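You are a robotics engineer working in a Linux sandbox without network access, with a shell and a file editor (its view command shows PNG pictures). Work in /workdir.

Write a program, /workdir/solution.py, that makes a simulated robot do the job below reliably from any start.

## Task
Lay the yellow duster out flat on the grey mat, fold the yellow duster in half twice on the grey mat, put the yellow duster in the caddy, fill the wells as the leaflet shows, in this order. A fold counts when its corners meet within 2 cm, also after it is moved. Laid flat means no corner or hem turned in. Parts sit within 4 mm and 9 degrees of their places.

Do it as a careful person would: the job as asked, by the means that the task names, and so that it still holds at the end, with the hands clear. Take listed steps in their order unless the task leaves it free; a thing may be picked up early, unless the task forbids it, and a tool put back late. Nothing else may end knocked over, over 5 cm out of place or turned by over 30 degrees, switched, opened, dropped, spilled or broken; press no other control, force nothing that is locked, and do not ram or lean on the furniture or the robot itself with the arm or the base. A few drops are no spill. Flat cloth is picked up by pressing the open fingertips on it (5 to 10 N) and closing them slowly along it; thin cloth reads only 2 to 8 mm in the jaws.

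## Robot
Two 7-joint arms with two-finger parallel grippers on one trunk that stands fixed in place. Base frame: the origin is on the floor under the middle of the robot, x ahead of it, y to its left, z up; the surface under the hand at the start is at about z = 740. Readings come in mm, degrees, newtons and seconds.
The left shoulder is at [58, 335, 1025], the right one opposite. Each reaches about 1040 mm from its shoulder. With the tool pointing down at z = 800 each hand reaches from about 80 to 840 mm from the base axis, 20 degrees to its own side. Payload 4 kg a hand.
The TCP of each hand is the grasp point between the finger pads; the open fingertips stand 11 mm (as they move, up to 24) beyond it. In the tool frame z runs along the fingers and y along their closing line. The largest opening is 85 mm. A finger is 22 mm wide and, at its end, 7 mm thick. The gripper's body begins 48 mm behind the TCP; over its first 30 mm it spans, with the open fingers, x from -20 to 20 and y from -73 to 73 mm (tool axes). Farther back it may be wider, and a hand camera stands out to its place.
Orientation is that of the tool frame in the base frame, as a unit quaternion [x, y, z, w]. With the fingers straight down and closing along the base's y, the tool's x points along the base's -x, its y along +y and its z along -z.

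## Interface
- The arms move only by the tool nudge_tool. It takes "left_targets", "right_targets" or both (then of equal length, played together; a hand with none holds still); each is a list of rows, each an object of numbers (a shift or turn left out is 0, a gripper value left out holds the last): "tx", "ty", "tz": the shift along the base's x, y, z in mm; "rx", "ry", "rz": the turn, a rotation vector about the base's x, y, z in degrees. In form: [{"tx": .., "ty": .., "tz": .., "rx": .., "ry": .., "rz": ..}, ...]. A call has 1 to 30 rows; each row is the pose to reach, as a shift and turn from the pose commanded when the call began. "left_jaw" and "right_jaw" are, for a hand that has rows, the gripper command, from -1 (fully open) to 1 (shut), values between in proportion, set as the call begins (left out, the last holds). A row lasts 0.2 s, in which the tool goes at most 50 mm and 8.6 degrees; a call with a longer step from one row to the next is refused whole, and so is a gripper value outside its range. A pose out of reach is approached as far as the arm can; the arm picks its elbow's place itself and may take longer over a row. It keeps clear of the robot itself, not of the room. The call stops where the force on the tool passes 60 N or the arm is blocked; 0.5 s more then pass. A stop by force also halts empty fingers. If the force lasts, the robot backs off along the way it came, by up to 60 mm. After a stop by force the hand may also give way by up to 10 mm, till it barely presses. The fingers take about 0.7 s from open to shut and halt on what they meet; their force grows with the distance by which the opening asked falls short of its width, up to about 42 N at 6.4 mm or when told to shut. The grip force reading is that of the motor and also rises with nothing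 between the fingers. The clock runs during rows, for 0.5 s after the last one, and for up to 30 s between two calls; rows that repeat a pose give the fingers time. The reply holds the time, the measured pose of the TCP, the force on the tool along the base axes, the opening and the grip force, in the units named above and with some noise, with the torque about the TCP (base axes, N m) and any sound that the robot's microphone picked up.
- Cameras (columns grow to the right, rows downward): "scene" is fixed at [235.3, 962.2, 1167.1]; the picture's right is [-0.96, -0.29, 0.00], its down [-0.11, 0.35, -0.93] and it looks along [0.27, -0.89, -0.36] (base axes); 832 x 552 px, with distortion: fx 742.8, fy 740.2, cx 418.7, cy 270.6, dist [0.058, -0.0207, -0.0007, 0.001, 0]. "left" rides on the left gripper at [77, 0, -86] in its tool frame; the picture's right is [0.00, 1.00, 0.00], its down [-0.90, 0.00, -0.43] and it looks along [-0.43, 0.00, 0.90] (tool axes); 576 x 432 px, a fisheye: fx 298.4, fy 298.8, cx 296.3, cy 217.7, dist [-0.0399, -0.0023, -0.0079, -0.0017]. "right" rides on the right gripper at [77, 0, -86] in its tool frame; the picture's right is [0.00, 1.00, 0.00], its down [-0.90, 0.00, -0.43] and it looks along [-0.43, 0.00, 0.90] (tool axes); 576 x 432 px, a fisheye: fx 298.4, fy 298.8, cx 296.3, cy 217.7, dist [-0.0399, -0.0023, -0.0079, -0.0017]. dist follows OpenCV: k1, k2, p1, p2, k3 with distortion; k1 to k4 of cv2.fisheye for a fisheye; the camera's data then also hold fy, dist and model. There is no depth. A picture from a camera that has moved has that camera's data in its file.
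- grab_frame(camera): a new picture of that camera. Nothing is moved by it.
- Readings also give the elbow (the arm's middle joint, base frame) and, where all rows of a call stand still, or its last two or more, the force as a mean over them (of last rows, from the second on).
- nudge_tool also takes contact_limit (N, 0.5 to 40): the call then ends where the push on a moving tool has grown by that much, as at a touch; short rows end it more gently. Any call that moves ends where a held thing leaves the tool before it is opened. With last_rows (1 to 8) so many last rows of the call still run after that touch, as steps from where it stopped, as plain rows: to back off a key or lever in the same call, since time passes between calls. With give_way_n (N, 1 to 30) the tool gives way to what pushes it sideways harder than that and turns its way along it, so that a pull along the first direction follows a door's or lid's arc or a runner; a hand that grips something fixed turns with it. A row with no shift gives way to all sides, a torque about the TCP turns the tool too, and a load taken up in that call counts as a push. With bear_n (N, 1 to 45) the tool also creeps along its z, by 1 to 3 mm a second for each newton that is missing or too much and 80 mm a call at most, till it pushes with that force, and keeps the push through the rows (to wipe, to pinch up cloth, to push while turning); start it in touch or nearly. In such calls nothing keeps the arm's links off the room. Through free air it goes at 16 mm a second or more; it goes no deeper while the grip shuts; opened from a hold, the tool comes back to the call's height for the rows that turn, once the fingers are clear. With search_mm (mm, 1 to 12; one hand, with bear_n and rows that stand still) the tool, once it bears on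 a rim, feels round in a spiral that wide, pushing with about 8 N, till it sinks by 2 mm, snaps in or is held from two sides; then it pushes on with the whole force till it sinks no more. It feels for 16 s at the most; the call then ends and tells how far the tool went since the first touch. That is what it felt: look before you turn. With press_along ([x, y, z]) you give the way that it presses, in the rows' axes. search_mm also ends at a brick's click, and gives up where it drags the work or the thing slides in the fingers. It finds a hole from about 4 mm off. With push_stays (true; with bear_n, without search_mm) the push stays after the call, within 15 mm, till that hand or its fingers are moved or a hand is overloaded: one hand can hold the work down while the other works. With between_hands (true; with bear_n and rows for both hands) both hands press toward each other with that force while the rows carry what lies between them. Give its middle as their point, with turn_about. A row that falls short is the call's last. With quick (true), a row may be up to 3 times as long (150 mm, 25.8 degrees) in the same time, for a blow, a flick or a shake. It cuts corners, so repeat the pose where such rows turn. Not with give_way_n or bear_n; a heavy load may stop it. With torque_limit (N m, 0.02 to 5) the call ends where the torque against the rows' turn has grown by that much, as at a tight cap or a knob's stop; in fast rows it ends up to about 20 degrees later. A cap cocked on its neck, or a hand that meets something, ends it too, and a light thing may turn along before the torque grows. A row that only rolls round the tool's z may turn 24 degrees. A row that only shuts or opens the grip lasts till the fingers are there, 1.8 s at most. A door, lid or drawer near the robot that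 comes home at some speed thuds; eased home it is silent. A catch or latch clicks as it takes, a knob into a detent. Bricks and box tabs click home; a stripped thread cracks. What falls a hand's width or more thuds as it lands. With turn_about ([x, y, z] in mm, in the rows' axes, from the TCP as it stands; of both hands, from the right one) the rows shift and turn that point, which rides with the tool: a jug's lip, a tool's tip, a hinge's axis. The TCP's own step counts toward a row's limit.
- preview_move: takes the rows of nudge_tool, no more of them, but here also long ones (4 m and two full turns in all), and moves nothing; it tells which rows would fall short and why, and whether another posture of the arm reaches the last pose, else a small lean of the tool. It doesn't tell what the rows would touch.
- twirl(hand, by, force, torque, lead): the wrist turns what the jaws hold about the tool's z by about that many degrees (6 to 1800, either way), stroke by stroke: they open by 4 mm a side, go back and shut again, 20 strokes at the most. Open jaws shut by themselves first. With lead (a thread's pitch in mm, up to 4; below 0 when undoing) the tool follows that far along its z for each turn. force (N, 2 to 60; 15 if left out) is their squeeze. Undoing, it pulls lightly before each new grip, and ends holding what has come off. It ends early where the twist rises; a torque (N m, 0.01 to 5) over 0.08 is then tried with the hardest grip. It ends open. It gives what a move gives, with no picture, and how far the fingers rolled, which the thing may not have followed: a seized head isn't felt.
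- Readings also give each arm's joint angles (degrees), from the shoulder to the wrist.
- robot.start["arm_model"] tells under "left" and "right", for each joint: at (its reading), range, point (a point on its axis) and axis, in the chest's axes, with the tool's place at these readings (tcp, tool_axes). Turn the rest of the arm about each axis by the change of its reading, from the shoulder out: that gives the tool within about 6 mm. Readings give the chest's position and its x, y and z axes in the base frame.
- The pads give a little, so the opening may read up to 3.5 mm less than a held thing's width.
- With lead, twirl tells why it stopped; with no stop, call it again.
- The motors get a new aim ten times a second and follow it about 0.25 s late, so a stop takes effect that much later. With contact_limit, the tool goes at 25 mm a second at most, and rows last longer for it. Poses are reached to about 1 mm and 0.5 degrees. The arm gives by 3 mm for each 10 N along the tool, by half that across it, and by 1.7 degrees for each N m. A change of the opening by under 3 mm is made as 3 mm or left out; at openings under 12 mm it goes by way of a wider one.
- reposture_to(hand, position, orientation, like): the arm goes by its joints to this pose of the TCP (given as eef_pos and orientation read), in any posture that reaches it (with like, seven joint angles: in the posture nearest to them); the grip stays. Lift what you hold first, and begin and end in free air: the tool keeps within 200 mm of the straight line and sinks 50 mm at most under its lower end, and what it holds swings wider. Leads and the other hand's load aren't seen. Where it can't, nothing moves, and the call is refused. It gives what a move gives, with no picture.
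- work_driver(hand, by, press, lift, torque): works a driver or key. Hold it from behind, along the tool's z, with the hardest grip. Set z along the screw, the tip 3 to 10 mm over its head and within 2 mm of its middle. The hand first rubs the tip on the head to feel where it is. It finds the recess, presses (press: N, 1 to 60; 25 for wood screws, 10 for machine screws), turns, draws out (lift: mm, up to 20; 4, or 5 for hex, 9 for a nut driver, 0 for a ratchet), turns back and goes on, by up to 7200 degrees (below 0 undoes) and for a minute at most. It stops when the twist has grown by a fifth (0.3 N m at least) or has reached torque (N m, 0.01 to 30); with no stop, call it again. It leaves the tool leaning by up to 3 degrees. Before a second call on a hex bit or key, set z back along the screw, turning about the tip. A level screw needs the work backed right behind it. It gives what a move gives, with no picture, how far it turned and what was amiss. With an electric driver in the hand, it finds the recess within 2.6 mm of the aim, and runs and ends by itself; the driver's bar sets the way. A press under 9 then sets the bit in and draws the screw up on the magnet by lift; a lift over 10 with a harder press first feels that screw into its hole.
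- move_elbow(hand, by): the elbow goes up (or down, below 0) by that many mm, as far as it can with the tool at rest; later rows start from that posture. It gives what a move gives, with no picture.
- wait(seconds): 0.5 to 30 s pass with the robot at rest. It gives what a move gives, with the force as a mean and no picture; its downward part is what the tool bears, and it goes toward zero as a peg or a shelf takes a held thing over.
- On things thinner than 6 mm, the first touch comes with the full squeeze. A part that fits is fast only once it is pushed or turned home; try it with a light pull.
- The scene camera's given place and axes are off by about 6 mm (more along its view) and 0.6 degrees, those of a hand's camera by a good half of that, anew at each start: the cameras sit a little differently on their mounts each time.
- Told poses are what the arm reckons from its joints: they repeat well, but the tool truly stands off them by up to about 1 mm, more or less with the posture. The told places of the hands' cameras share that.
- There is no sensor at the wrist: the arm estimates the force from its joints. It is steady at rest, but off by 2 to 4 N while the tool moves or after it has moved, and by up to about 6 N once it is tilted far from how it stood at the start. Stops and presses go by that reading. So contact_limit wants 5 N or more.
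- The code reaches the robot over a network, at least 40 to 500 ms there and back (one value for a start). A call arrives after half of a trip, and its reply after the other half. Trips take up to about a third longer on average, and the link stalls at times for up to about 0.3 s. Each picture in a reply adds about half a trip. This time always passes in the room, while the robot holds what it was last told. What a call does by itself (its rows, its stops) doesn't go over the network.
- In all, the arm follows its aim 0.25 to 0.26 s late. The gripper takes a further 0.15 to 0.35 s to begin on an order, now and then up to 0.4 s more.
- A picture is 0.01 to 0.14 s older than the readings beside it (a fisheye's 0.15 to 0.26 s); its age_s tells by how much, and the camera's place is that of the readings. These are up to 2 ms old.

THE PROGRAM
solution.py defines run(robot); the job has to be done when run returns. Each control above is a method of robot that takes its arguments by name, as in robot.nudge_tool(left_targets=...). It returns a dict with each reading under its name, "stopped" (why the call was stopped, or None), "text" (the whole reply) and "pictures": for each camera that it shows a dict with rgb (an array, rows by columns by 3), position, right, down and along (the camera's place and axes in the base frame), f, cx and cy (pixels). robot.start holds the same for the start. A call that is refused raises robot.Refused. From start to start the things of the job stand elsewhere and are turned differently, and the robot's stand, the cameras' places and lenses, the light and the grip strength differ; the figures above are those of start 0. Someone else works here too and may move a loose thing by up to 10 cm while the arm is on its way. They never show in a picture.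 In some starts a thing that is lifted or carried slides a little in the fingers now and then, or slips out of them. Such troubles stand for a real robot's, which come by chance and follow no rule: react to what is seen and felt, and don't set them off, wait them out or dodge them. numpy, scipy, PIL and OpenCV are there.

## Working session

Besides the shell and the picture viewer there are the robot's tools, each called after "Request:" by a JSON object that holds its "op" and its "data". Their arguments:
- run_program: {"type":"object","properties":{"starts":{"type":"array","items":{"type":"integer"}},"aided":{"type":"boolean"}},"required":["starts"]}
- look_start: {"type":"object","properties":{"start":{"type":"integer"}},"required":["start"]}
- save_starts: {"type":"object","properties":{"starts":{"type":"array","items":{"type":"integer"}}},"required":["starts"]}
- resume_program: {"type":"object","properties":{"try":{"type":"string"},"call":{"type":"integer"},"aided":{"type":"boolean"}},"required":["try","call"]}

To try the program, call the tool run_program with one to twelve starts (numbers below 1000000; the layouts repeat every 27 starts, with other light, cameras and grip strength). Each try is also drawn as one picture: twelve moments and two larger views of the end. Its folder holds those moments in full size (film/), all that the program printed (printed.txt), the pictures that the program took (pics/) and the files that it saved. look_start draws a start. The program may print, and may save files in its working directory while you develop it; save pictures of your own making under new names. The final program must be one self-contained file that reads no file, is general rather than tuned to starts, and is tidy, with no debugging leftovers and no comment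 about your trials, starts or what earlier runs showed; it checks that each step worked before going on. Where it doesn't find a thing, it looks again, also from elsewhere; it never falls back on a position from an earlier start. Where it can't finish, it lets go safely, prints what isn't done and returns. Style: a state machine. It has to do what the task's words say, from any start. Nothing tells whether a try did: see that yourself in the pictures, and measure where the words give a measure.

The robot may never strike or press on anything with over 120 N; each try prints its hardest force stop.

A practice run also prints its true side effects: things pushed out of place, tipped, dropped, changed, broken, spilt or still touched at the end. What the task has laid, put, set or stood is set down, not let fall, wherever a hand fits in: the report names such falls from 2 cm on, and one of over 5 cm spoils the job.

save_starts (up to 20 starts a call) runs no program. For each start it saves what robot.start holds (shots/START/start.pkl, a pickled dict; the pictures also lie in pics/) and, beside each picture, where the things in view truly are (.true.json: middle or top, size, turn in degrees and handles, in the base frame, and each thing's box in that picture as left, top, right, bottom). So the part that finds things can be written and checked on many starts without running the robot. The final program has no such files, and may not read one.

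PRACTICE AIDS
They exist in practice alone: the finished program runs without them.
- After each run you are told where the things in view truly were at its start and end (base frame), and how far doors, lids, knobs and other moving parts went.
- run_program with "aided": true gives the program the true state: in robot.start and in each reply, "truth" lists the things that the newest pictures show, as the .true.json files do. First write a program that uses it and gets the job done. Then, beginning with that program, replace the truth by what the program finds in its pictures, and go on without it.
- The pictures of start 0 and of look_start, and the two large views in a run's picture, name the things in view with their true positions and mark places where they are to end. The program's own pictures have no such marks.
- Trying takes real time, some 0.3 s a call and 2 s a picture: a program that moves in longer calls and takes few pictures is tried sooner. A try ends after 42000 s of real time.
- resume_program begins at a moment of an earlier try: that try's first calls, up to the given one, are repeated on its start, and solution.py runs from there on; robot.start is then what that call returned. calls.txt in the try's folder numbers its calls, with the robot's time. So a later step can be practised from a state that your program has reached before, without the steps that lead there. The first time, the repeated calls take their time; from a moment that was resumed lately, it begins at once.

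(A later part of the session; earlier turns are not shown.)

Request:
{"op": "run_program", "data": {"starts": [411,412,413,414,415,416,417,418,423,428,433,435], "aided": true}}

```text
start 411: the program ran to its end; ended at 1109 s after 500 calls; force stops 0; side effects: none; picture: runs/107_start411/film.png
truly, at the start (base frame, mm): yellow duster middle [724.0, -471.0, 740.0], its own corners [[910.0, -591.0, 741.0], [846.0, -295.0, 742.0], [548.0, -355.0, 741.0], [613.0, -649.0, 736.0]], 100% lying open; grey mat top [541.0, -152.0, 744.0], turned -86.0 degrees; caddy top [467.0, 170.0, 746.0], turned -92.0 degrees; caddy middle [516.0, 169.0, 755.0], turned -92.0 degrees; silver paint bottle middle [371.0, 411.0, 755.0], turned -93.0 degrees; gold paint bottle middle [651.0, 418.0, 783.0], turned -175.0 degrees; black paint bottle middle [549.0, 432.0, 783.0], turned -51.0 degrees; white glue bottle middle [650.0, 322.0, 792.0], turned 84.0 degrees; red paint dauber middle [376.0, 324.0, 751.0], turned -91.0 degrees; blue paint dauber middle [602.0, 330.0, 776.0], turned 96.0 degrees; green paint dauber middle [472.0, 345.0, 776.0], turned 34.0 degrees; orange paint dauber middle [459.0, 411.0, 776.0], turned 13.0 degrees; bottle board middle [560.0, 376.0, 743.0], turned -93.0 degrees; grey mat middle [541.0, -152.0, 742.0], turned -86.0 degrees; caddy leaflet middle [874.0, 186.0, 873.0], turned -94.0 degrees
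truly, at the end (base frame, mm): yellow duster middle [460.0, 176.0, 750.0], its own corners [[531.0, 101.0, 749.0], [528.0, 107.0, 750.0], [531.0, 106.0, 760.0], [533.0, 105.0, 748.0]], 27% lying open; grey mat top [542.0, -152.0, 744.0], turned -86.0 degrees; caddy top [467.0, 170.0, 746.0], turned -92.0 degrees; caddy middle [516.0, 169.0, 755.0], turned -92.0 degrees; silver paint bottle middle [647.0, 236.0, 783.0], turned -161.0 degrees; gold paint bottle middle [643.0, 188.0, 783.0], turned -70.0 degrees; black paint bottle middle [642.0, 141.0, 783.0], turned 44.0 degrees; white glue bottle middle [640.0, 92.0, 792.0], turned -171.0 degrees; red paint dauber middle [595.0, 52.0, 751.0], turned -92.0 degrees; blue paint dauber middle [602.0, 330.0, 776.0], turned 96.0 degrees; green paint dauber middle [472.0, 345.0, 776.0], turned 34.0 degrees; orange paint dauber middle [459.0, 411.0, 776.0], turned 13.0 degrees; bottle board middle [560.0, 376.0, 743.0], turned -93.0 degrees; grey mat middle [542.0, -152.0, 742.0], turned -86.0 degrees
fetch: a move was stopped: stopped in row 8 (left hand): the held thing left the tool; the commanded pose is now the measured one
insert: a move was stopped: stopped in row 13 (left hand): the held thing left the tool; the commanded pose is now the measured one
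fetch: there is no way to take the red dauber
fetch: there is no way to take the red dauber
fetch: there is no way to take the red dauber
fetch: there is no way to take the red dauber
fetch: there is no way to take the red dauber
Not done: put the red dauber in its well; put the blue dauber in its well; put the green dauber in its well; put the orange dauber in its well

start 412: the program ran to its end; ended at 723 s after 363 calls; force stops 0; side effects: none; picture: runs/107_start412/film.png
truly, at the start (base frame, mm): yellow duster middle [687.0, -351.0, 741.0], its own corners [[878.0, -463.0, 741.0], [801.0, -171.0, 742.0], [506.0, -242.0, 741.0], [583.0, -535.0, 740.0]], 100% lying open; grey mat top [482.0, -50.0, 744.0], turned -92.0 degrees; caddy top [437.0, 276.0, 746.0], turned -91.0 degrees; caddy middle [486.0, 275.0, 755.0], turned -91.0 degrees; silver paint bottle middle [515.0, 438.0, 783.0], turned -90.0 degrees; gold paint bottle middle [584.0, 473.0, 783.0], turned -135.0 degrees; black paint bottle middle [482.0, 582.0, 755.0], turned -178.0 degrees; white glue bottle middle [464.0, 429.0, 792.0], turned 159.0 degrees; red paint dauber middle [337.0, 417.0, 776.0], turned -123.0 degrees; blue paint dauber middle [340.0, 508.0, 776.0], turned 118.0 degrees; green paint dauber middle [662.0, 419.0, 751.0], turned 90.0 degrees; orange paint dauber middle [402.0, 527.0, 776.0], turned 140.0 degrees; bottle board middle [480.0, 470.0, 743.0], turned -90.0 degrees; caddy leaflet middle [795.0, 300.0, 873.0], turned -88.0 degrees; grey mat middle [482.0, -50.0, 742.0], turned -92.0 degrees
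truly, at the end (base frame, mm): yellow duster middle [435.0, 281.0, 750.0], its own corners [[505.0, 202.0, 747.0], [452.0, 256.0, 754.0], [492.0, 206.0, 751.0], [501.0, 218.0, 747.0]], 27% lying open; grey mat top [483.0, -50.0, 744.0], turned -92.0 degrees; caddy top [437.0, 276.0, 746.0], turned -91.0 degrees; caddy middle [486.0, 275.0, 755.0], turned -91.0 degrees; silver paint bottle middle [615.0, 345.0, 783.0], turned -90.0 degrees; gold paint bottle middle [613.0, 298.0, 783.0], turned -30.0 degrees; black paint bottle middle [613.0, 250.0, 783.0], turned -132.0 degrees; white glue bottle middle [612.0, 202.0, 792.0], turned -97.0 degrees; red paint dauber middle [564.0, 345.0, 776.0], turned -122.0 degrees; blue paint dauber middle [562.0, 299.0, 776.0], turned 148.0 degrees; green paint dauber middle [561.0, 250.0, 776.0], turned 90.0 degrees; orange paint dauber middle [561.0, 202.0, 776.0], turned 170.0 degrees; bottle board middle [480.0, 470.0, 743.0], turned -90.0 degrees; grey mat middle [483.0, -50.0, 742.0], turned -92.0 degrees; caddy leaflet middle [795.0, 300.0, 873.0], turned -88.0 degrees
All done.

start 413: the program ran to its end; ended at 793 s after 351 calls; force stops 0; side effects: none; picture: runs/107_start413/film.png
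truly, at the start (base frame, mm): yellow duster middle [806.0, -322.0, 741.0], its own corners [[1006.0, -413.0, 741.0], [899.0, -130.0, 742.0], [618.0, -243.0, 741.0], [726.0, -499.0, 765.0]], 100% lying open; grey mat top [632.0, -6.0, 744.0], turned -91.0 degrees; caddy top [561.0, 310.0, 746.0], turned -87.0 degrees; caddy middle [610.0, 313.0, 755.0], turned -87.0 degrees; silver paint bottle middle [665.0, 536.0, 783.0], turned -173.0 degrees; gold paint bottle middle [767.0, 496.0, 783.0], turned -158.0 degrees; black paint bottle middle [643.0, 587.0, 783.0], turned 135.0 degrees; white glue bottle middle [618.0, 492.0, 792.0], turned -92.0 degrees; red paint dauber middle [442.0, 541.0, 751.0], turned 89.0 degrees; blue paint dauber middle [574.0, 434.0, 751.0], turned -114.0 degrees; green paint dauber middle [720.0, 442.0, 766.0], turned -137.0 degrees; orange paint dauber middle [553.0, 528.0, 776.0], turned -152.0 degrees; grey mat middle [632.0, -6.0, 742.0], turned -91.0 degrees
truly, at the end (base frame, mm): yellow duster middle [560.0, 319.0, 750.0], its own corners [[628.0, 252.0, 747.0], [569.0, 289.0, 749.0], [646.0, 254.0, 748.0], [624.0, 264.0, 747.0]], 28% lying open; grey mat top [633.0, -6.0, 744.0], turned -91.0 degrees; caddy top [561.0, 310.0, 746.0], turned -87.0 degrees; caddy middle [610.0, 313.0, 755.0], turned -87.0 degrees; silver paint bottle middle [735.0, 390.0, 783.0], turned 53.0 degrees; gold paint bottle middle [736.0, 344.0, 783.0], turned -129.0 degrees; black paint bottle middle [740.0, 296.0, 783.0], turned -165.0 degrees; white glue bottle middle [741.0, 248.0, 792.0], turned 13.0 degrees; red paint dauber middle [683.0, 390.0, 776.0], turned 18.0 degrees; blue paint dauber middle [685.0, 341.0, 776.0], turned -143.0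 degrees; green paint dauber middle [686.0, 293.0, 776.0], turned -21.0 degrees; orange paint dauber middle [690.0, 245.0, 776.0], turned -107.0 degrees; bottle board middle [624.0, 526.0, 743.0], turned -87.0 degrees; grey mat middle [633.0, -6.0, 742.0], turned -91.0 degrees; caddy leaflet middle [973.0, 221.0, 873.0], turned -102.0 degrees
All done.

start 414: the program ran to its end; ended at 399 s after 223 calls; force stops 0; side effects: none; picture: runs/107_start414/film.png
truly, at the start (base frame, mm): yellow duster middle [714.0, -508.0, 741.0], its own corners [[901.0, -626.0, 741.0], [831.0, -332.0, 742.0], [535.0, -398.0, 741.0], [627.0, -639.0, 768.0]], 100% lying open; grey mat top [588.0, -142.0, 744.0], turned -90.0 degrees; caddy top [539.0, 159.0, 746.0], turned -90.0 degrees; caddy middle [588.0, 159.0, 755.0], turned -90.0 degrees; silver paint bottle middle [627.0, 378.0, 783.0], turned 75.0 degrees; gold paint bottle middle [518.0, 357.0, 783.0], turned -142.0 degrees; black paint bottle middle [614.0, 430.0, 783.0], turned 176.0 degrees; white glue bottle middle [695.0, 343.0, 792.0], turned 29.0 degrees; red paint dauber middle [422.0, 399.0, 751.0], turned 85.0 degrees; blue paint dauber middle [469.0, 442.0, 776.0], turned 94.0 degrees; green paint dauber middle [737.0, 434.0, 770.0], turned 46.0 degrees; orange paint dauber middle [625.0, 327.0, 776.0], turned -13.0 degrees; grey mat middle [588.0, -142.0, 742.0], turned -90.0 degrees; bottle board middle [598.0, 376.0, 743.0], turned -99.0 degrees
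truly, at the end (base frame, mm): yellow duster middle [518.0, -215.0, 749.0], its own corners [[585.0, -310.0, 745.0], [536.0, -224.0, 747.0], [603.0, -208.0, 747.0], [581.0, -293.0, 745.0]], 29% lying open; grey mat top [588.0, -143.0, 744.0], turned -90.0 degrees; caddy top [539.0, 159.0, 746.0], turned -90.0 degrees; caddy middle [588.0, 159.0, 755.0], turned -90.0 degrees; silver paint bottle middle [627.0, 378.0, 783.0], turned 75.0 degrees; gold paint bottle middle [518.0, 357.0, 783.0], turned -142.0 degrees; black paint bottle middle [614.0, 430.0, 783.0], turned 176.0 degrees; white glue bottle middle [695.0, 343.0, 792.0], turned 29.0 degrees; red paint dauber middle [422.0, 399.0, 751.0], turned 85.0 degrees; blue paint dauber middle [469.0, 442.0, 776.0], turned 94.0 degrees; green paint dauber middle [737.0, 434.0, 770.0], turned 46.0 degrees; orange paint dauber middle [625.0, 327.0, 776.0], turned -13.0 degrees; bottle board middle [598.0, 376.0, 743.0], turned -99.0 degrees; grey mat middle [588.0, -143.0, 742.0], turned -90.0 degrees; caddy leaflet middle [903.0, 185.0, 873.0], turned -90.0 degrees
stow: the left hand does not hold the duster
stow: the duster is not folded twice
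smooth_packet: the duster is not folded twice
smooth_packet: the duster is not folded twice
smooth_packet: the duster is not folded twice
smooth_packet: the duster is not folded twice
smooth_packet: the duster is not folded twice
Not done: put it in the caddy; put the silver paint in its well; put the gold paint in its well; put the black paint in its well; put the glue in its well; put the red dauber in its well; put the blue dauber in its well; put the green dauber in its well; put the orange dauber in its well

start 415: the program ran to its end; ended at 817 s after 348 calls; force stops 0; side effects: none; picture: runs/107_start415/film.png
truly, at the start (base frame, mm): yellow duster middle [681.0, -390.0, 741.0], its own corners [[900.0, -426.0, 741.0], [719.0, -182.0, 742.0], [473.0, -359.0, 741.0], [657.0, -495.0, 749.0]], 100% lying open; grey mat top [497.0, -66.0, 744.0], turned -87.0 degrees; caddy top [411.0, 263.0, 746.0], turned -96.0 degrees; caddy middle [460.0, 258.0, 755.0], turned -96.0 degrees; silver paint bottle middle [453.0, 573.0, 755.0], turned -3.0 degrees; gold paint bottle middle [533.0, 435.0, 783.0], turned -100.0 degrees; black paint bottle middle [560.0, 504.0, 783.0], turned -108.0 degrees; white glue bottle middle [701.0, 447.0, 757.0], turned -94.0 degrees; red paint dauber middle [385.0, 460.0, 776.0], turned -145.0 degrees; blue paint dauber middle [322.0, 512.0, 770.0], turned -168.0 degrees; green paint dauber middle [361.0, 417.0, 776.0], turned -72.0 degrees; orange paint dauber middle [383.0, 521.0, 776.0], turned 82.0 degrees; grey mat middle [497.0, -66.0, 742.0], turned -87.0 degrees; bottle board middle [480.0, 470.0, 743.0], turned -90.0 degrees; caddy leaflet middle [819.0, 188.0, 873.0], turned -84.0 degrees
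truly, at the end (base frame, mm): yellow duster middle [409.0, 268.0, 750.0], its own corners [[474.0, 184.0, 748.0], [471.0, 190.0, 751.0], [468.0, 192.0, 758.0], [467.0, 189.0, 747.0]], 27% lying open; grey mat top [497.0, -66.0, 744.0], turned -87.0 degrees; caddy top [411.0, 263.0, 746.0], turned -96.0 degrees; caddy middle [460.0, 258.0, 755.0], turned -96.0 degrees; silver paint bottle middle [595.0, 315.0, 783.0], turned -117.0 degrees; gold paint bottle middle [590.0, 269.0, 783.0], turned -11.0 degrees; black paint bottle middle [585.0, 220.0, 783.0], turned -3.0 degrees; white glue bottle middle [580.0, 174.0, 792.0], turned -112.0 degrees; red paint dauber middle [544.0, 322.0, 776.0], turned 170.0 degrees; blue paint dauber middle [539.0, 274.0, 776.0], turned -168.0 degrees; green paint dauber middle [534.0, 226.0, 776.0], turned -72.0 degrees; orange paint dauber middle [529.0, 179.0, 776.0], turned 112.0 degrees; bottle board middle [480.0, 470.0, 743.0], turned -90.0 degrees; grey mat middle [497.0, -66.0, 742.0], turned -87.0 degrees; caddy leaflet middle [819.0, 188.0, 873.0], turned -84.0 degrees
All done.

start 416: the program ran to its end; ended at 727 s after 331 calls; force stops 0; side effects: none; picture: runs/107_start416/film.png
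truly, at the start (base frame, mm): yellow duster middle [735.0, -456.0, 741.0], its own corners [[940.0, -537.0, 741.0], [815.0, -262.0, 742.0], [538.0, -385.0, 741.0], [680.0, -541.0, 749.0]], 98% lying open; grey mat top [595.0, -101.0, 744.0], turned -86.0 degrees; caddy top [531.0, 220.0, 746.0], turned -90.0 degrees; caddy middle [580.0, 220.0, 755.0], turned -90.0 degrees; silver paint bottle middle [399.0, 395.0, 755.0], turned -94.0 degrees; gold paint bottle middle [690.0, 476.0, 783.0], turned -159.0 degrees; black paint bottle middle [716.0, 368.0, 783.0], turned -123.0 degrees; white glue bottle middle [648.0, 557.0, 757.0], turned -7.0 degrees; red paint dauber middle [423.0, 445.0, 770.0], turned -60.0 degrees; blue paint dauber middle [628.0, 443.0, 776.0], turned 170.0 degrees; green paint dauber middle [520.0, 338.0, 769.0], turned 103.0 degrees; orange paint dauber middle [580.0, 337.0, 770.0], turned 56.0 degrees; grey mat middle [595.0, -101.0, 742.0], turned -86.0 degrees; bottle board middle [595.0, 421.0, 743.0], turned -93.0 degrees
truly, at the end (base frame, mm): yellow duster middle [527.0, 232.0, 751.0], its own corners [[593.0, 157.0, 748.0], [604.0, 164.0, 748.0], [604.0, 166.0, 755.0], [590.0, 161.0, 747.0]], 27% lying open; grey mat top [595.0, -101.0, 744.0], turned -86.0 degrees; caddy top [531.0, 220.0, 746.0], turned -90.0 degrees; caddy middle [580.0, 220.0, 755.0], turned -90.0 degrees; silver paint bottle middle [708.0, 293.0, 783.0], turned 42.0 degrees; gold paint bottle middle [707.0, 245.0, 783.0], turned -54.0 degrees; black paint bottle middle [708.0, 198.0, 783.0], turned -63.0 degrees; white glue bottle middle [709.0, 149.0, 792.0], turned -36.0 degrees; red paint dauber middle [657.0, 293.0, 776.0], turned -60.0 degrees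; blue paint dauber middle [656.0, 245.0, 776.0], turned -159.0 degrees; green paint dauber middle [656.0, 197.0, 776.0], turned -125.0 degrees; orange paint dauber middle [656.0, 150.0, 776.0], turned -162.0 degrees; bottle board middle [595.0, 421.0, 743.0], turned -93.0 degrees; grey mat middle [595.0, -101.0, 742.0], turned -86.0 degrees; caddy leaflet middle [908.0, 171.0, 873.0], turned -87.0 degrees
All done.

start 417: the program ran to its end; ended at 1217 s after 656 calls; force stops 0; side effects: none; picture: runs/107_start417/film.png
truly, at the start (base frame, mm): yellow duster middle [648.0, -307.0, 741.0], its own corners [[828.0, -436.0, 741.0], [778.0, -138.0, 742.0], [478.0, -182.0, 745.0], [528.0, -480.0, 741.0]], 100% lying open; grey mat top [490.0, -22.0, 744.0], turned -88.0 degrees; caddy top [446.0, 322.0, 746.0], turned -93.0 degrees; caddy middle [495.0, 319.0, 755.0], turned -93.0 degrees; silver paint bottle middle [366.0, 499.0, 783.0], turned -55.0 degrees; gold paint bottle middle [452.0, 579.0, 783.0], turned -13.0 degrees; black paint bottle middle [551.0, 499.0, 783.0], turned -14.0 degrees; white glue bottle middle [679.0, 522.0, 772.0], turned 68.0 degrees; red paint dauber middle [583.0, 583.0, 776.0], turned -178.0 degrees; blue paint dauber middle [338.0, 558.0, 776.0], turned 150.0 degrees; green paint dauber middle [390.0, 635.0, 751.0], turned -176.0 degrees; orange paint dauber middle [429.0, 528.0, 776.0], turned -91.0 degrees; bottle board middle [468.0, 527.0, 743.0], turned -87.0 degrees; grey mat middle [490.0, -22.0, 742.0], turned -88.0 degrees; caddy leaflet middle [807.0, 350.0, 873.0], turned -86.0 degrees
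truly, at the end (base frame, mm): yellow duster middle [437.0, 312.0, 750.0], its own corners [[507.0, 240.0, 747.0], [486.0, 223.0, 747.0], [492.0, 223.0, 763.0], [500.0, 256.0, 747.0]], 28% lying open; grey mat top [490.0, -22.0, 744.0], turned -88.0 degrees; caddy top [446.0, 322.0, 746.0], turned -93.0 degrees; caddy middle [495.0, 319.0, 755.0], turned -93.0 degrees; silver paint bottle middle [627.0, 385.0, 783.0], turned -56.0 degrees; gold paint bottle middle [623.0, 339.0, 783.0], turned 92.0 degrees; black paint bottle middle [622.0, 291.0, 783.0], turned 91.0 degrees; white glue bottle middle [619.0, 242.0, 792.0], turned 105.0 degrees; red paint dauber middle [575.0, 388.0, 776.0], turned -178.0 degrees; blue paint dauber middle [573.0, 340.0, 776.0], turned -179.0 degrees; green paint dauber middle [570.0, 292.0, 776.0], turned 64.0 degrees; orange paint dauber middle [568.0, 245.0, 776.0], turned -61.0 degrees; bottle board middle [468.0, 527.0, 743.0], turned -87.0 degrees; grey mat middle [490.0, -22.0, 742.0], turned -88.0 degrees; caddy leaflet middle [807.0, 350.0, 873.0], turned -86.0 degrees
untuck: reposture_to was refused: it found no way there; nothing moved
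untuck: reposture_to was refused: it found no way there; nothing moved
check_flat: the duster does not come flat
All done.

start 418: the program ran to its end; ended at 758 s after 340 calls; force stops 0; side effects: none; picture: runs/107_start418/film.png
truly, at the start (base frame, mm): yellow duster middle [786.0, -355.0, 740.0], its own corners [[957.0, -493.0, 739.0], [924.0, -192.0, 742.0], [622.0, -225.0, 741.0], [667.0, -493.0, 704.0]], 100% lying open; grey mat top [592.0, -7.0, 744.0], turned -94.0 degrees; caddy top [560.0, 335.0, 746.0], turned -90.0 degrees; caddy middle [609.0, 335.0, 755.0], turned -90.0 degrees; silver paint bottle middle [532.0, 494.0, 783.0], turned 15.0 degrees; gold paint bottle middle [662.0, 578.0, 783.0], turned 151.0 degrees; black paint bottle middle [592.0, 584.0, 783.0], turned -35.0 degrees; white glue bottle middle [680.0, 496.0, 792.0], turned -94.0 degrees; red paint dauber middle [523.0, 599.0, 776.0], turned 41.0 degrees; blue paint dauber middle [754.0, 498.0, 751.0], turned 88.0 degrees; green paint dauber middle [609.0, 486.0, 776.0], turned 121.0 degrees; orange paint dauber middle [455.0, 556.0, 776.0], turned -38.0 degrees; bottle board middle [577.0, 536.0, 743.0], turned -94.0 degrees; grey mat middle [592.0, -7.0, 742.0], turned -94.0 degrees
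truly, at the end (base frame, mm): yellow duster middle [557.0, 342.0, 750.0], its own corners [[631.0, 262.0, 747.0], [622.0, 262.0, 749.0], [619.0, 270.0, 759.0], [618.0, 266.0, 747.0]], 27% lying open; grey mat top [592.0, -7.0, 744.0], turned -94.0 degrees; caddy top [560.0, 335.0, 746.0], turned -90.0 degrees; caddy middle [609.0, 335.0, 755.0], turned -90.0 degrees; silver paint bottle middle [736.0, 408.0, 783.0], turned 150.0 degrees; gold paint bottle middle [736.0, 359.0, 783.0], turned -134.0 degrees; black paint bottle middle [737.0, 311.0, 783.0], turned -139.0 degrees; white glue bottle middle [738.0, 265.0, 792.0], turned 56.0 degrees; red paint dauber middle [686.0, 407.0, 776.0], turned 41.0 degrees; blue paint dauber middle [685.0, 360.0, 776.0], turned 39.0 degrees; green paint dauber middle [684.0, 312.0, 776.0], turned -90.0 degrees; orange paint dauber middle [686.0, 265.0, 776.0], turned 10.0 degrees; bottle board middle [577.0, 536.0, 743.0], turned -94.0 degrees; grey mat middle [592.0, -7.0, 742.0], turned -94.0 degrees; caddy leaflet middle [924.0, 304.0, 873.0], turned -92.0 degrees
All done.

start 423: the program ran to its end; ended at 674 s after 347 calls; force stops 0; side effects: none; picture: runs/107_start423/film.png
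truly, at the start (base frame, mm): yellow duster middle [758.0, -410.0, 741.0], its own corners [[964.0, -493.0, 741.0], [844.0, -215.0, 742.0], [563.0, -330.0, 741.0], [687.0, -599.0, 760.0]], 100% lying open; grey mat top [533.0, -101.0, 744.0], turned -90.0 degrees; caddy top [504.0, 211.0, 746.0], turned -87.0 degrees; caddy middle [553.0, 214.0, 755.0], turned -87.0 degrees; silver paint bottle middle [551.0, 393.0, 783.0], turned -1.0 degrees; gold paint bottle middle [638.0, 469.0, 783.0], turned 7.0 degrees; black paint bottle middle [491.0, 468.0, 783.0], turned 94.0 degrees; white glue bottle middle [620.0, 376.0, 792.0], turned -90.0 degrees; red paint dauber middle [536.0, 446.0, 776.0], turned -110.0 degrees; blue paint dauber middle [432.0, 436.0, 776.0], turned -72.0 degrees; green paint dauber middle [698.0, 368.0, 751.0], turned 93.0 degrees; orange paint dauber middle [379.0, 495.0, 770.0], turned -16.0 degrees; bottle board middle [515.0, 409.0, 743.0], turned -90.0 degrees; grey mat middle [533.0, -101.0, 742.0], turned -90.0 degrees; caddy leaflet middle [854.0, 270.0, 873.0], turned -92.0 degrees
truly, at the end (base frame, mm): yellow duster middle [501.0, 216.0, 750.0], its own corners [[578.0, 142.0, 747.0], [567.0, 143.0, 749.0], [568.0, 147.0, 757.0], [569.0, 147.0, 747.0]], 26% lying open; grey mat top [533.0, -101.0, 744.0], turned -90.0 degrees; caddy top [505.0, 211.0, 746.0], turned -87.0 degrees; caddy middle [553.0, 213.0, 755.0], turned -87.0 degrees; silver paint bottle middle [678.0, 292.0, 783.0], turned -46.0 degrees; gold paint bottle middle [681.0, 245.0, 783.0], turned 98.0 degrees; black paint bottle middle [683.0, 198.0, 783.0], turned -176.0 degrees; white glue bottle middle [685.0, 149.0, 792.0], turned 0.0 degrees; red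 paint dauber middle [625.0, 290.0, 776.0], turned -110.0 degrees; blue paint dauber middle [629.0, 242.0, 776.0], turned -103.0 degrees; green paint dauber middle [630.0, 193.0, 776.0], turned 59.0 degrees; orange paint dauber middle [633.0, 145.0, 776.0], turned 29.0 degrees; bottle board middle [515.0, 409.0, 743.0], turned -90.0 degrees; grey mat middle [533.0, -101.0, 742.0], turned -90.0 degrees; caddy leaflet middle [854.0, 270.0, 873.0], turned -92.0 degrees
All done.

start 428: the program ran to its end; ended at 665 s after 399 calls; force stops 0; side effects: none; picture: runs/107_start428/film.png
truly, at the start (base frame, mm): yellow duster middle [632.0, -336.0, 740.0], its own corners [[802.0, -477.0, 741.0], [772.0, -176.0, 742.0], [470.0, -201.0, 741.0], [502.0, -496.0, 728.0]], 100% lying open; grey mat top [445.0, 0.0, 744.0], turned -89.0 degrees; caddy top [368.0, 320.0, 746.0], turned -94.0 degrees; caddy middle [416.0, 316.0, 755.0], turned -94.0 degrees; silver paint bottle middle [545.0, 493.0, 783.0], turned 55.0 degrees; gold paint bottle middle [581.0, 569.0, 783.0], turned 25.0 degrees; black paint bottle middle [492.0, 583.0, 783.0], turned 63.0 degrees; white glue bottle middle [336.0, 591.0, 792.0], turned -34.0 degrees; red paint dauber middle [499.0, 515.0, 776.0], turned -180.0 degrees; blue paint dauber middle [430.0, 621.0, 751.0], turned 176.0 degrees; green paint dauber middle [398.0, 551.0, 776.0], turned 179.0 degrees; orange paint dauber middle [272.0, 530.0, 770.0], turned -174.0 degrees; grey mat middle [445.0, 0.0, 742.0], turned -89.0 degrees; bottle board middle [439.0, 525.0, 743.0], turned -95.0 degrees; caddy leaflet middle [766.0, 309.0, 873.0], turned -94.0 degrees
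truly, at the end (base frame, mm): yellow duster middle [366.0, 311.0, 751.0], its own corners [[427.0, 225.0, 747.0], [408.0, 254.0, 762.0], [470.0, 325.0, 781.0], [415.0, 229.0, 747.0]], 32% lying open; grey mat top [445.0, 0.0, 744.0], turned -89.0 degrees; caddy top [368.0, 320.0, 746.0], turned -94.0 degrees; caddy middle [416.0, 316.0, 755.0], turned -94.0 degrees; silver paint bottle middle [545.0, 493.0, 783.0], turned 55.0 degrees; gold paint bottle middle [581.0, 569.0, 783.0], turned 25.0 degrees; black paint bottle middle [492.0, 583.0, 783.0], turned 63.0 degrees; white glue bottle middle [336.0, 591.0, 792.0], turned -34.0 degrees; red paint dauber middle [499.0, 515.0, 776.0], turned -180.0 degrees; blue paint dauber middle [430.0, 621.0, 751.0], turned 176.0 degrees; green paint dauber middle [398.0, 551.0, 776.0], turned 179.0 degrees; orange paint dauber middle [272.0, 530.0, 770.0], turned -174.0 degrees; bottle board middle [439.0, 525.0, 743.0], turned -95.0 degrees; grey mat middle [445.0, 0.0, 742.0], turned -89.0 degrees; caddy leaflet middle [766.0, 309.0, 873.0], turned -94.0 degrees
check_flat: the duster does not come flat
check_stowed: the duster does not lie folded in the caddy
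check_stowed: the duster does not lie folded in the caddy
check_stowed: the duster does not lie folded in the caddy
check_stowed: the duster does not lie folded in the caddy
check_stowed: the duster does not lie folded in the caddy
Not done: put it in the caddy; put the silver paint in its well; put the gold paint in its well; put the black paint in its well; put the glue in its well; put the red dauber in its well; put the blue dauber in its well; put the green dauber in its well; put the orange dauber in its well

start 433: the program ran to its end; ended at 758 s after 339 calls; force stops 0; side effects: none; picture: runs/107_start433/film.png
truly, at the start (base frame, mm): yellow duster middle [610.0, -315.0, 741.0], its own corners [[812.0, -406.0, 741.0], [704.0, -124.0, 742.0], [419.0, -227.0, 741.0], [527.0, -496.0, 724.0]], 100% lying open; grey mat top [445.0, -8.0, 744.0], turned -94.0 degrees; caddy top [381.0, 320.0, 746.0], turned -90.0 degrees; caddy middle [430.0, 320.0, 755.0], turned -90.0 degrees; silver paint bottle middle [367.0, 637.0, 755.0], turned 178.0 degrees; gold paint bottle middle [548.0, 549.0, 783.0], turned -95.0 degrees; black paint bottle middle [460.0, 585.0, 783.0], turned 9.0 degrees; white glue bottle middle [543.0, 485.0, 792.0], turned -95.0 degrees; red paint dauber middle [366.0, 445.0, 766.0], turned -9.0 degrees; blue paint dauber middle [396.0, 503.0, 776.0], turned 39.0 degrees; green paint dauber middle [268.0, 599.0, 751.0], turned 86.0 degrees; orange paint dauber middle [386.0, 562.0, 776.0], turned -119.0 degrees; grey mat middle [445.0, -8.0, 742.0], turned -94.0 degrees; bottle board middle [441.0, 526.0, 743.0], turned -95.0 degrees; caddy leaflet middle [762.0, 305.0, 873.0], turned -89.0 degrees
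truly, at the end (base frame, mm): yellow duster middle [373.0, 308.0, 752.0], its own corners [[432.0, 224.0, 747.0], [404.0, 302.0, 749.0], [426.0, 232.0, 749.0], [437.0, 239.0, 748.0]], 26% lying open; grey mat top [445.0, -8.0, 744.0], turned -94.0 degrees; caddy top [381.0, 320.0, 746.0], turned -90.0 degrees; caddy middle [430.0, 320.0, 755.0], turned -90.0 degrees; silver paint bottle middle [558.0, 393.0, 783.0], turned -177.0 degrees; gold paint bottle middle [558.0, 346.0, 783.0], turned -35.0 degrees; black paint bottle middle [558.0, 298.0, 783.0], turned 114.0 degrees; white glue bottle middle [558.0, 249.0, 792.0], turned 8.0 degrees; red paint dauber middle [506.0, 392.0, 776.0], turned 39.0 degrees; blue paint dauber middle [506.0, 346.0, 776.0], turned 24.0 degrees; green paint dauber middle [506.0, 297.0, 776.0], turned -19.0 degrees; orange paint dauber middle [506.0, 249.0, 776.0], turned -74.0 degrees; bottle board middle [441.0, 526.0, 743.0], turned -95.0 degrees; grey mat middle [445.0, -8.0, 742.0], turned -94.0 degrees; caddy leaflet middle [762.0, 305.0, 873.0], turned -89.0 degrees
All done.

start 435: the program ran to its end; ended at 360 s after 185 calls; force stops 0; side effects: none; picture: runs/107_start435/film.png
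truly, at the start (base frame, mm): yellow duster middle [668.0, -355.0, 741.0], its own corners [[882.0, -410.0, 741.0], [727.0, -151.0, 742.0], [464.0, -300.0, 741.0], [616.0, -549.0, 727.0]], 100% lying open; grey mat top [488.0, -52.0, 744.0], turned -92.0 degrees; caddy top [438.0, 261.0, 746.0], turned -87.0 degrees; caddy middle [487.0, 264.0, 755.0], turned -87.0 degrees; silver paint bottle middle [381.0, 506.0, 783.0], turned -108.0 degrees; gold paint bottle middle [594.0, 572.0, 755.0], turned 179.0 degrees; black paint bottle middle [663.0, 438.0, 755.0], turned 93.0 degrees; white glue bottle middle [572.0, 455.0, 792.0], turned -84.0 degrees; red paint dauber middle [291.0, 506.0, 751.0], turned -89.0 degrees; blue paint dauber middle [506.0, 497.0, 776.0], turned -174.0 degrees; green paint dauber middle [305.0, 419.0, 751.0], turned 90.0 degrees; orange paint dauber middle [529.0, 586.0, 751.0], turned 178.0 degrees; grey mat middle [488.0, -52.0, 742.0], turned -92.0 degrees; bottle board middle [480.0, 470.0, 743.0], turned -90.0 degrees; caddy leaflet middle [822.0, 271.0, 873.0], turned -100.0 degrees
truly, at the end (base frame, mm): yellow duster middle [413.0, -112.0, 751.0], its own corners [[486.0, -193.0, 747.0], [447.0, -208.0, 748.0], [468.0, -32.0, 749.0], [474.0, -198.0, 747.0]], 30% lying open; grey mat top [489.0, -52.0, 744.0], turned -92.0 degrees; caddy top [438.0, 261.0, 746.0], turned -87.0 degrees; caddy middle [487.0, 264.0, 755.0], turned -87.0 degrees; silver paint bottle middle [381.0, 506.0, 783.0], turned -108.0 degrees; gold paint bottle middle [594.0, 572.0, 755.0], turned 179.0 degrees; black paint bottle middle [663.0, 438.0, 755.0], turned 93.0 degrees; white glue bottle middle [572.0, 455.0, 792.0], turned -84.0 degrees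; red paint dauber middle [291.0, 506.0, 751.0], turned -89.0 degrees; blue paint dauber middle [506.0, 497.0, 776.0], turned -174.0 degrees; green paint dauber middle [305.0, 419.0, 751.0], turned 90.0 degrees; orange paint dauber middle [529.0, 586.0, 751.0], turned 178.0 degrees; bottle board middle [480.0, 470.0, 743.0], turned -90.0 degrees; grey mat middle [489.0, -52.0, 742.0], turned -92.0 degrees; caddy leaflet middle [822.0, 271.0, 873.0], turned -100.0 degrees
smooth_packet: the duster is not folded twice
check_strip: the duster is not folded in half
check_strip: the duster is not folded in half
check_strip: the duster is not folded in half
check_strip: the duster is not folded in half
check_strip: the duster is not folded in half
Not done: put it in the caddy; put the silver paint in its well; put the gold paint in its well; put the black paint in its well; put the glue in its well; put the red dauber in its well; put the blue dauber in its well; put the green dauber in its well; put the orange dauber in its well
```

```bash
cd /workdir && ls && wc -l src/*.py && cat f3.sh && ./f3.sh 107 | head -150
```

```text
__pycache__
bl.sh
build.py
crop.py
dev
devlib.py
f2.sh
f3.sh
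lg.sh
lib.py
lk.sh
mont.py
p.sh
pics
pics.py
pr.sh
runs
sh.sh
shots
solution.py
src
st.sh
start0
sv.py
tr.sh
tr2.sh
truth.py
v
   99 src/a_geometry.py
  342 src/b_robot.py
  127 src/c_mat.py
  101 src/d_duster.py
   86 src/e_fit.py
   46 src/e_things.py
   74 src/f_caddy.py
   90 src/g_bottles.py
  505 src/h_cloth.py
  124 src/i_plan.py
  199 src/j_fill.py
   81 src/y_job.py
 1874 total
#!/bin/bash
# f3.sh RUN : one line a start: corners c0 c1 c2 relative to c3 at the strip, the packet, after the pat, before the stow and at the end
python - "$@" <<'P'
import glob,re,sys,numpy as np
def arr(l):
    m=re.search(r'(\[\[.*\]\]) top',l); return np.array(eval(m[1]),float) if m else None
def fmt(a): return ' '.join('%3d,%3d'%tuple(r[:2]) for r in a)
def gap(c): return np.linalg.norm(c[:,None]-c,axis=2).max()
def one(c): return fmt((c-c[3])[:3])+' z%2d =%2d'%(c[2,2]-c[3,2],gap(c))
for d in sorted(sum([glob.glob(f'runs/{r}_*') for r in sys.argv[1:]],[])):
    L=open(d+'/log.txt').read(); var=re.search('## var (.*)',L); var=var[1] if var else ''
    bad=re.findall('!! (.*)',L); out=[d[-3:],var]
    def at(s): return L[L.rindex('## '+s):].split('\n')
    def look(s): return arr(next((l for l in at(s) if ' look ' in l),at(s)[0]))
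    try:
        if '## fold_twice' in L: b=arr(at('fold_twice')[0]); out+=['|',fmt([b[0]-b[3],b[1]-b[2]]),'w'+' '.join(re.findall('#> grip (.*)',L[:L.find('## find_bottles')]))]
        if '## smooth_packet' in L: out+=['|',one(arr(next(l for l in L[L.index('## smooth_packet'):].split('\n') if ' look ' in l)))]
        if '## patted' in L: out+=['|',one(look('patted'))]
        if '## stow' in L: out+=['|',one(arr(at('stow')[0]))]
        if '## check_stowed' in L: out+=['|',one(look('check_stowed'))]
    except Exception as e: out+=[repr(e)]
    print(*out,*bad)
P
411  | -12,-13  -7,-11 w3.4 3.0 |  -3, -6  -4, -7   1, -4 z13 =13 |  -3, -6  -5, -9   0,-11 z 8 =13 |  -3, -6  -5, -9   0,-11 z 8 =13 |  -3, -4  -5,  2  -2,  1 z12 =12 fetch a move was stopped: stopped in row 8 (left hand): the held thing left the tool; the commanded pose is now the measured one insert a move was stopped: stopped in row 13 (left hand): the held thing left the tool; the commanded pose is now the measured one fetch there is no way to take the red dauber fetch there is no way to take the red dauber fetch there is no way to take the red dauber fetch there is no way to take the red dauber fetch there is no way to take the red dauber
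412  |  -3,-17   4, -9 w2.3 10.9 |   7, -3 -77, 56 -90,118 z20 =156 |   5,-12 -77, 53 -90,115 z20 =159 |   5,-12 -77, 53 -90,115 z20 =159 |   6,-16 -49, 37  -7,-12 z 4 =76
413  |  -7,-19   1, -8 w2.7 1.9 |   2,-11 -52, 41 -51, 97 z13 =121 |   3,-12 -55, 33 -50, 98 z12 =122 |   3,-12 -55, 33 -50, 98 z12 =122 |   4,-11 -56, 25  22, -9 z 1 =85
414  |  -7,-18   2,-10 w2.1 0.0 |   8, -1 -49, 80  11,105 z 0 =106 |   4,-17 -46, 69  21, 86 z 2 =104 |   4,-17 -46, 69  21, 86 z 2 =104 stow the left hand does not hold the duster stow the duster is not folded twice smooth_packet the duster is not folded twice smooth_packet the duster is not folded twice smooth_packet the duster is not folded twice smooth_packet the duster is not folded twice smooth_packet the duster is not folded twice
415  |  -2,-14  -1, -9 w2.3 2.3 |   5, -7   2, -4   0,  1 z13 =15 |   5, -7   1, -6  -2, -5 z 9 =10 |   5, -7   1, -6  -2, -5 z 9 =10 |   7, -4   4,  1   1,  3 z11 =13
416  |  -5,-11   0, -9 w3.1 7.3 |   0, -7   7,-11   3, -7 z11 =13 |   0, -7   6,-13   2,-14 z 7 =15 |   0, -7   6,-13   2,-14 z 7 =15 |   3, -5  14,  2  14,  4 z 8 =16
417  | -14,-27   1,-12 w2.0 2.0 |   9, -5 -47,-23 -15, -7 z20 =58 |   8, -5 -36,-34 -17,-15 z12 =52 |   8, -5 -36,-34 -17,-15 z12 =52 |   6,-15 -15,-32  -9,-32 z16 =36 untuck reposture_to was refused: it found no way there; nothing moved untuck reposture_to was refused: it found no way there; nothing moved check_flat the duster does not come flat
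418  |   3,-11   5, -2 w3.6 2.4 |  12, -3   3,-17  -2, -6 z15 =20 |  12, -4   3,-19  -1,-12 z11 =19 |  12, -4   3,-19  -1,-12 z11 =19 |  13, -3   4, -3   1,  4 z12 =18
423  |  -5,-12   1, -9 w3.6 2.4 |   8, -5  -5,-14  -4, -8 z12 =17 |   8, -6  -6,-20  -5,-15 z 9 =20 |   8, -6  -6,-20  -5,-15 z 9 =20 |   9, -5  -2, -4  -1,  0 z10 =14
428  |  -6,-18   1, -9 w1.5 1.9 |  12, -1 -16, 15   5,146 z 1 =147 |  12, -2 -17, 15   6,142 z 1 =144 |  12, -2 -17, 16   6,142 z 1 =144 |  12, -4  -7, 25  56, 95 z34 =115 check_flat the duster does not come flat check_stowed the duster does not lie folded in the caddy check_stowed the duster does not lie folded in the caddy check_stowed the duster does not lie folded in the caddy check_stowed the duster does not lie folded in the caddy check_stowed the duster does not lie folded in the caddy
433  |  -3,-14  -1,-14 w2.0 9.2 |   0,-10 -29, 77   0, 26 z23 =91 |   0,-10 -32, 76   2, 19 z18 =91 |   0,-10 -32, 76   2, 19 z18 =91 |  -4,-15 -37, 61 -11, -8 z 1 =82
435  |  -3, -6  -4, -9 w1.7 |  12,  6 -27,-11 -12,166 z 2 =177 smooth_packet the duster is not folded twice check_strip the duster is not folded in half check_strip the duster is not folded in half check_strip the duster is not folded in half check_strip the duster is not folded in half check_strip the duster is not folded in half
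```

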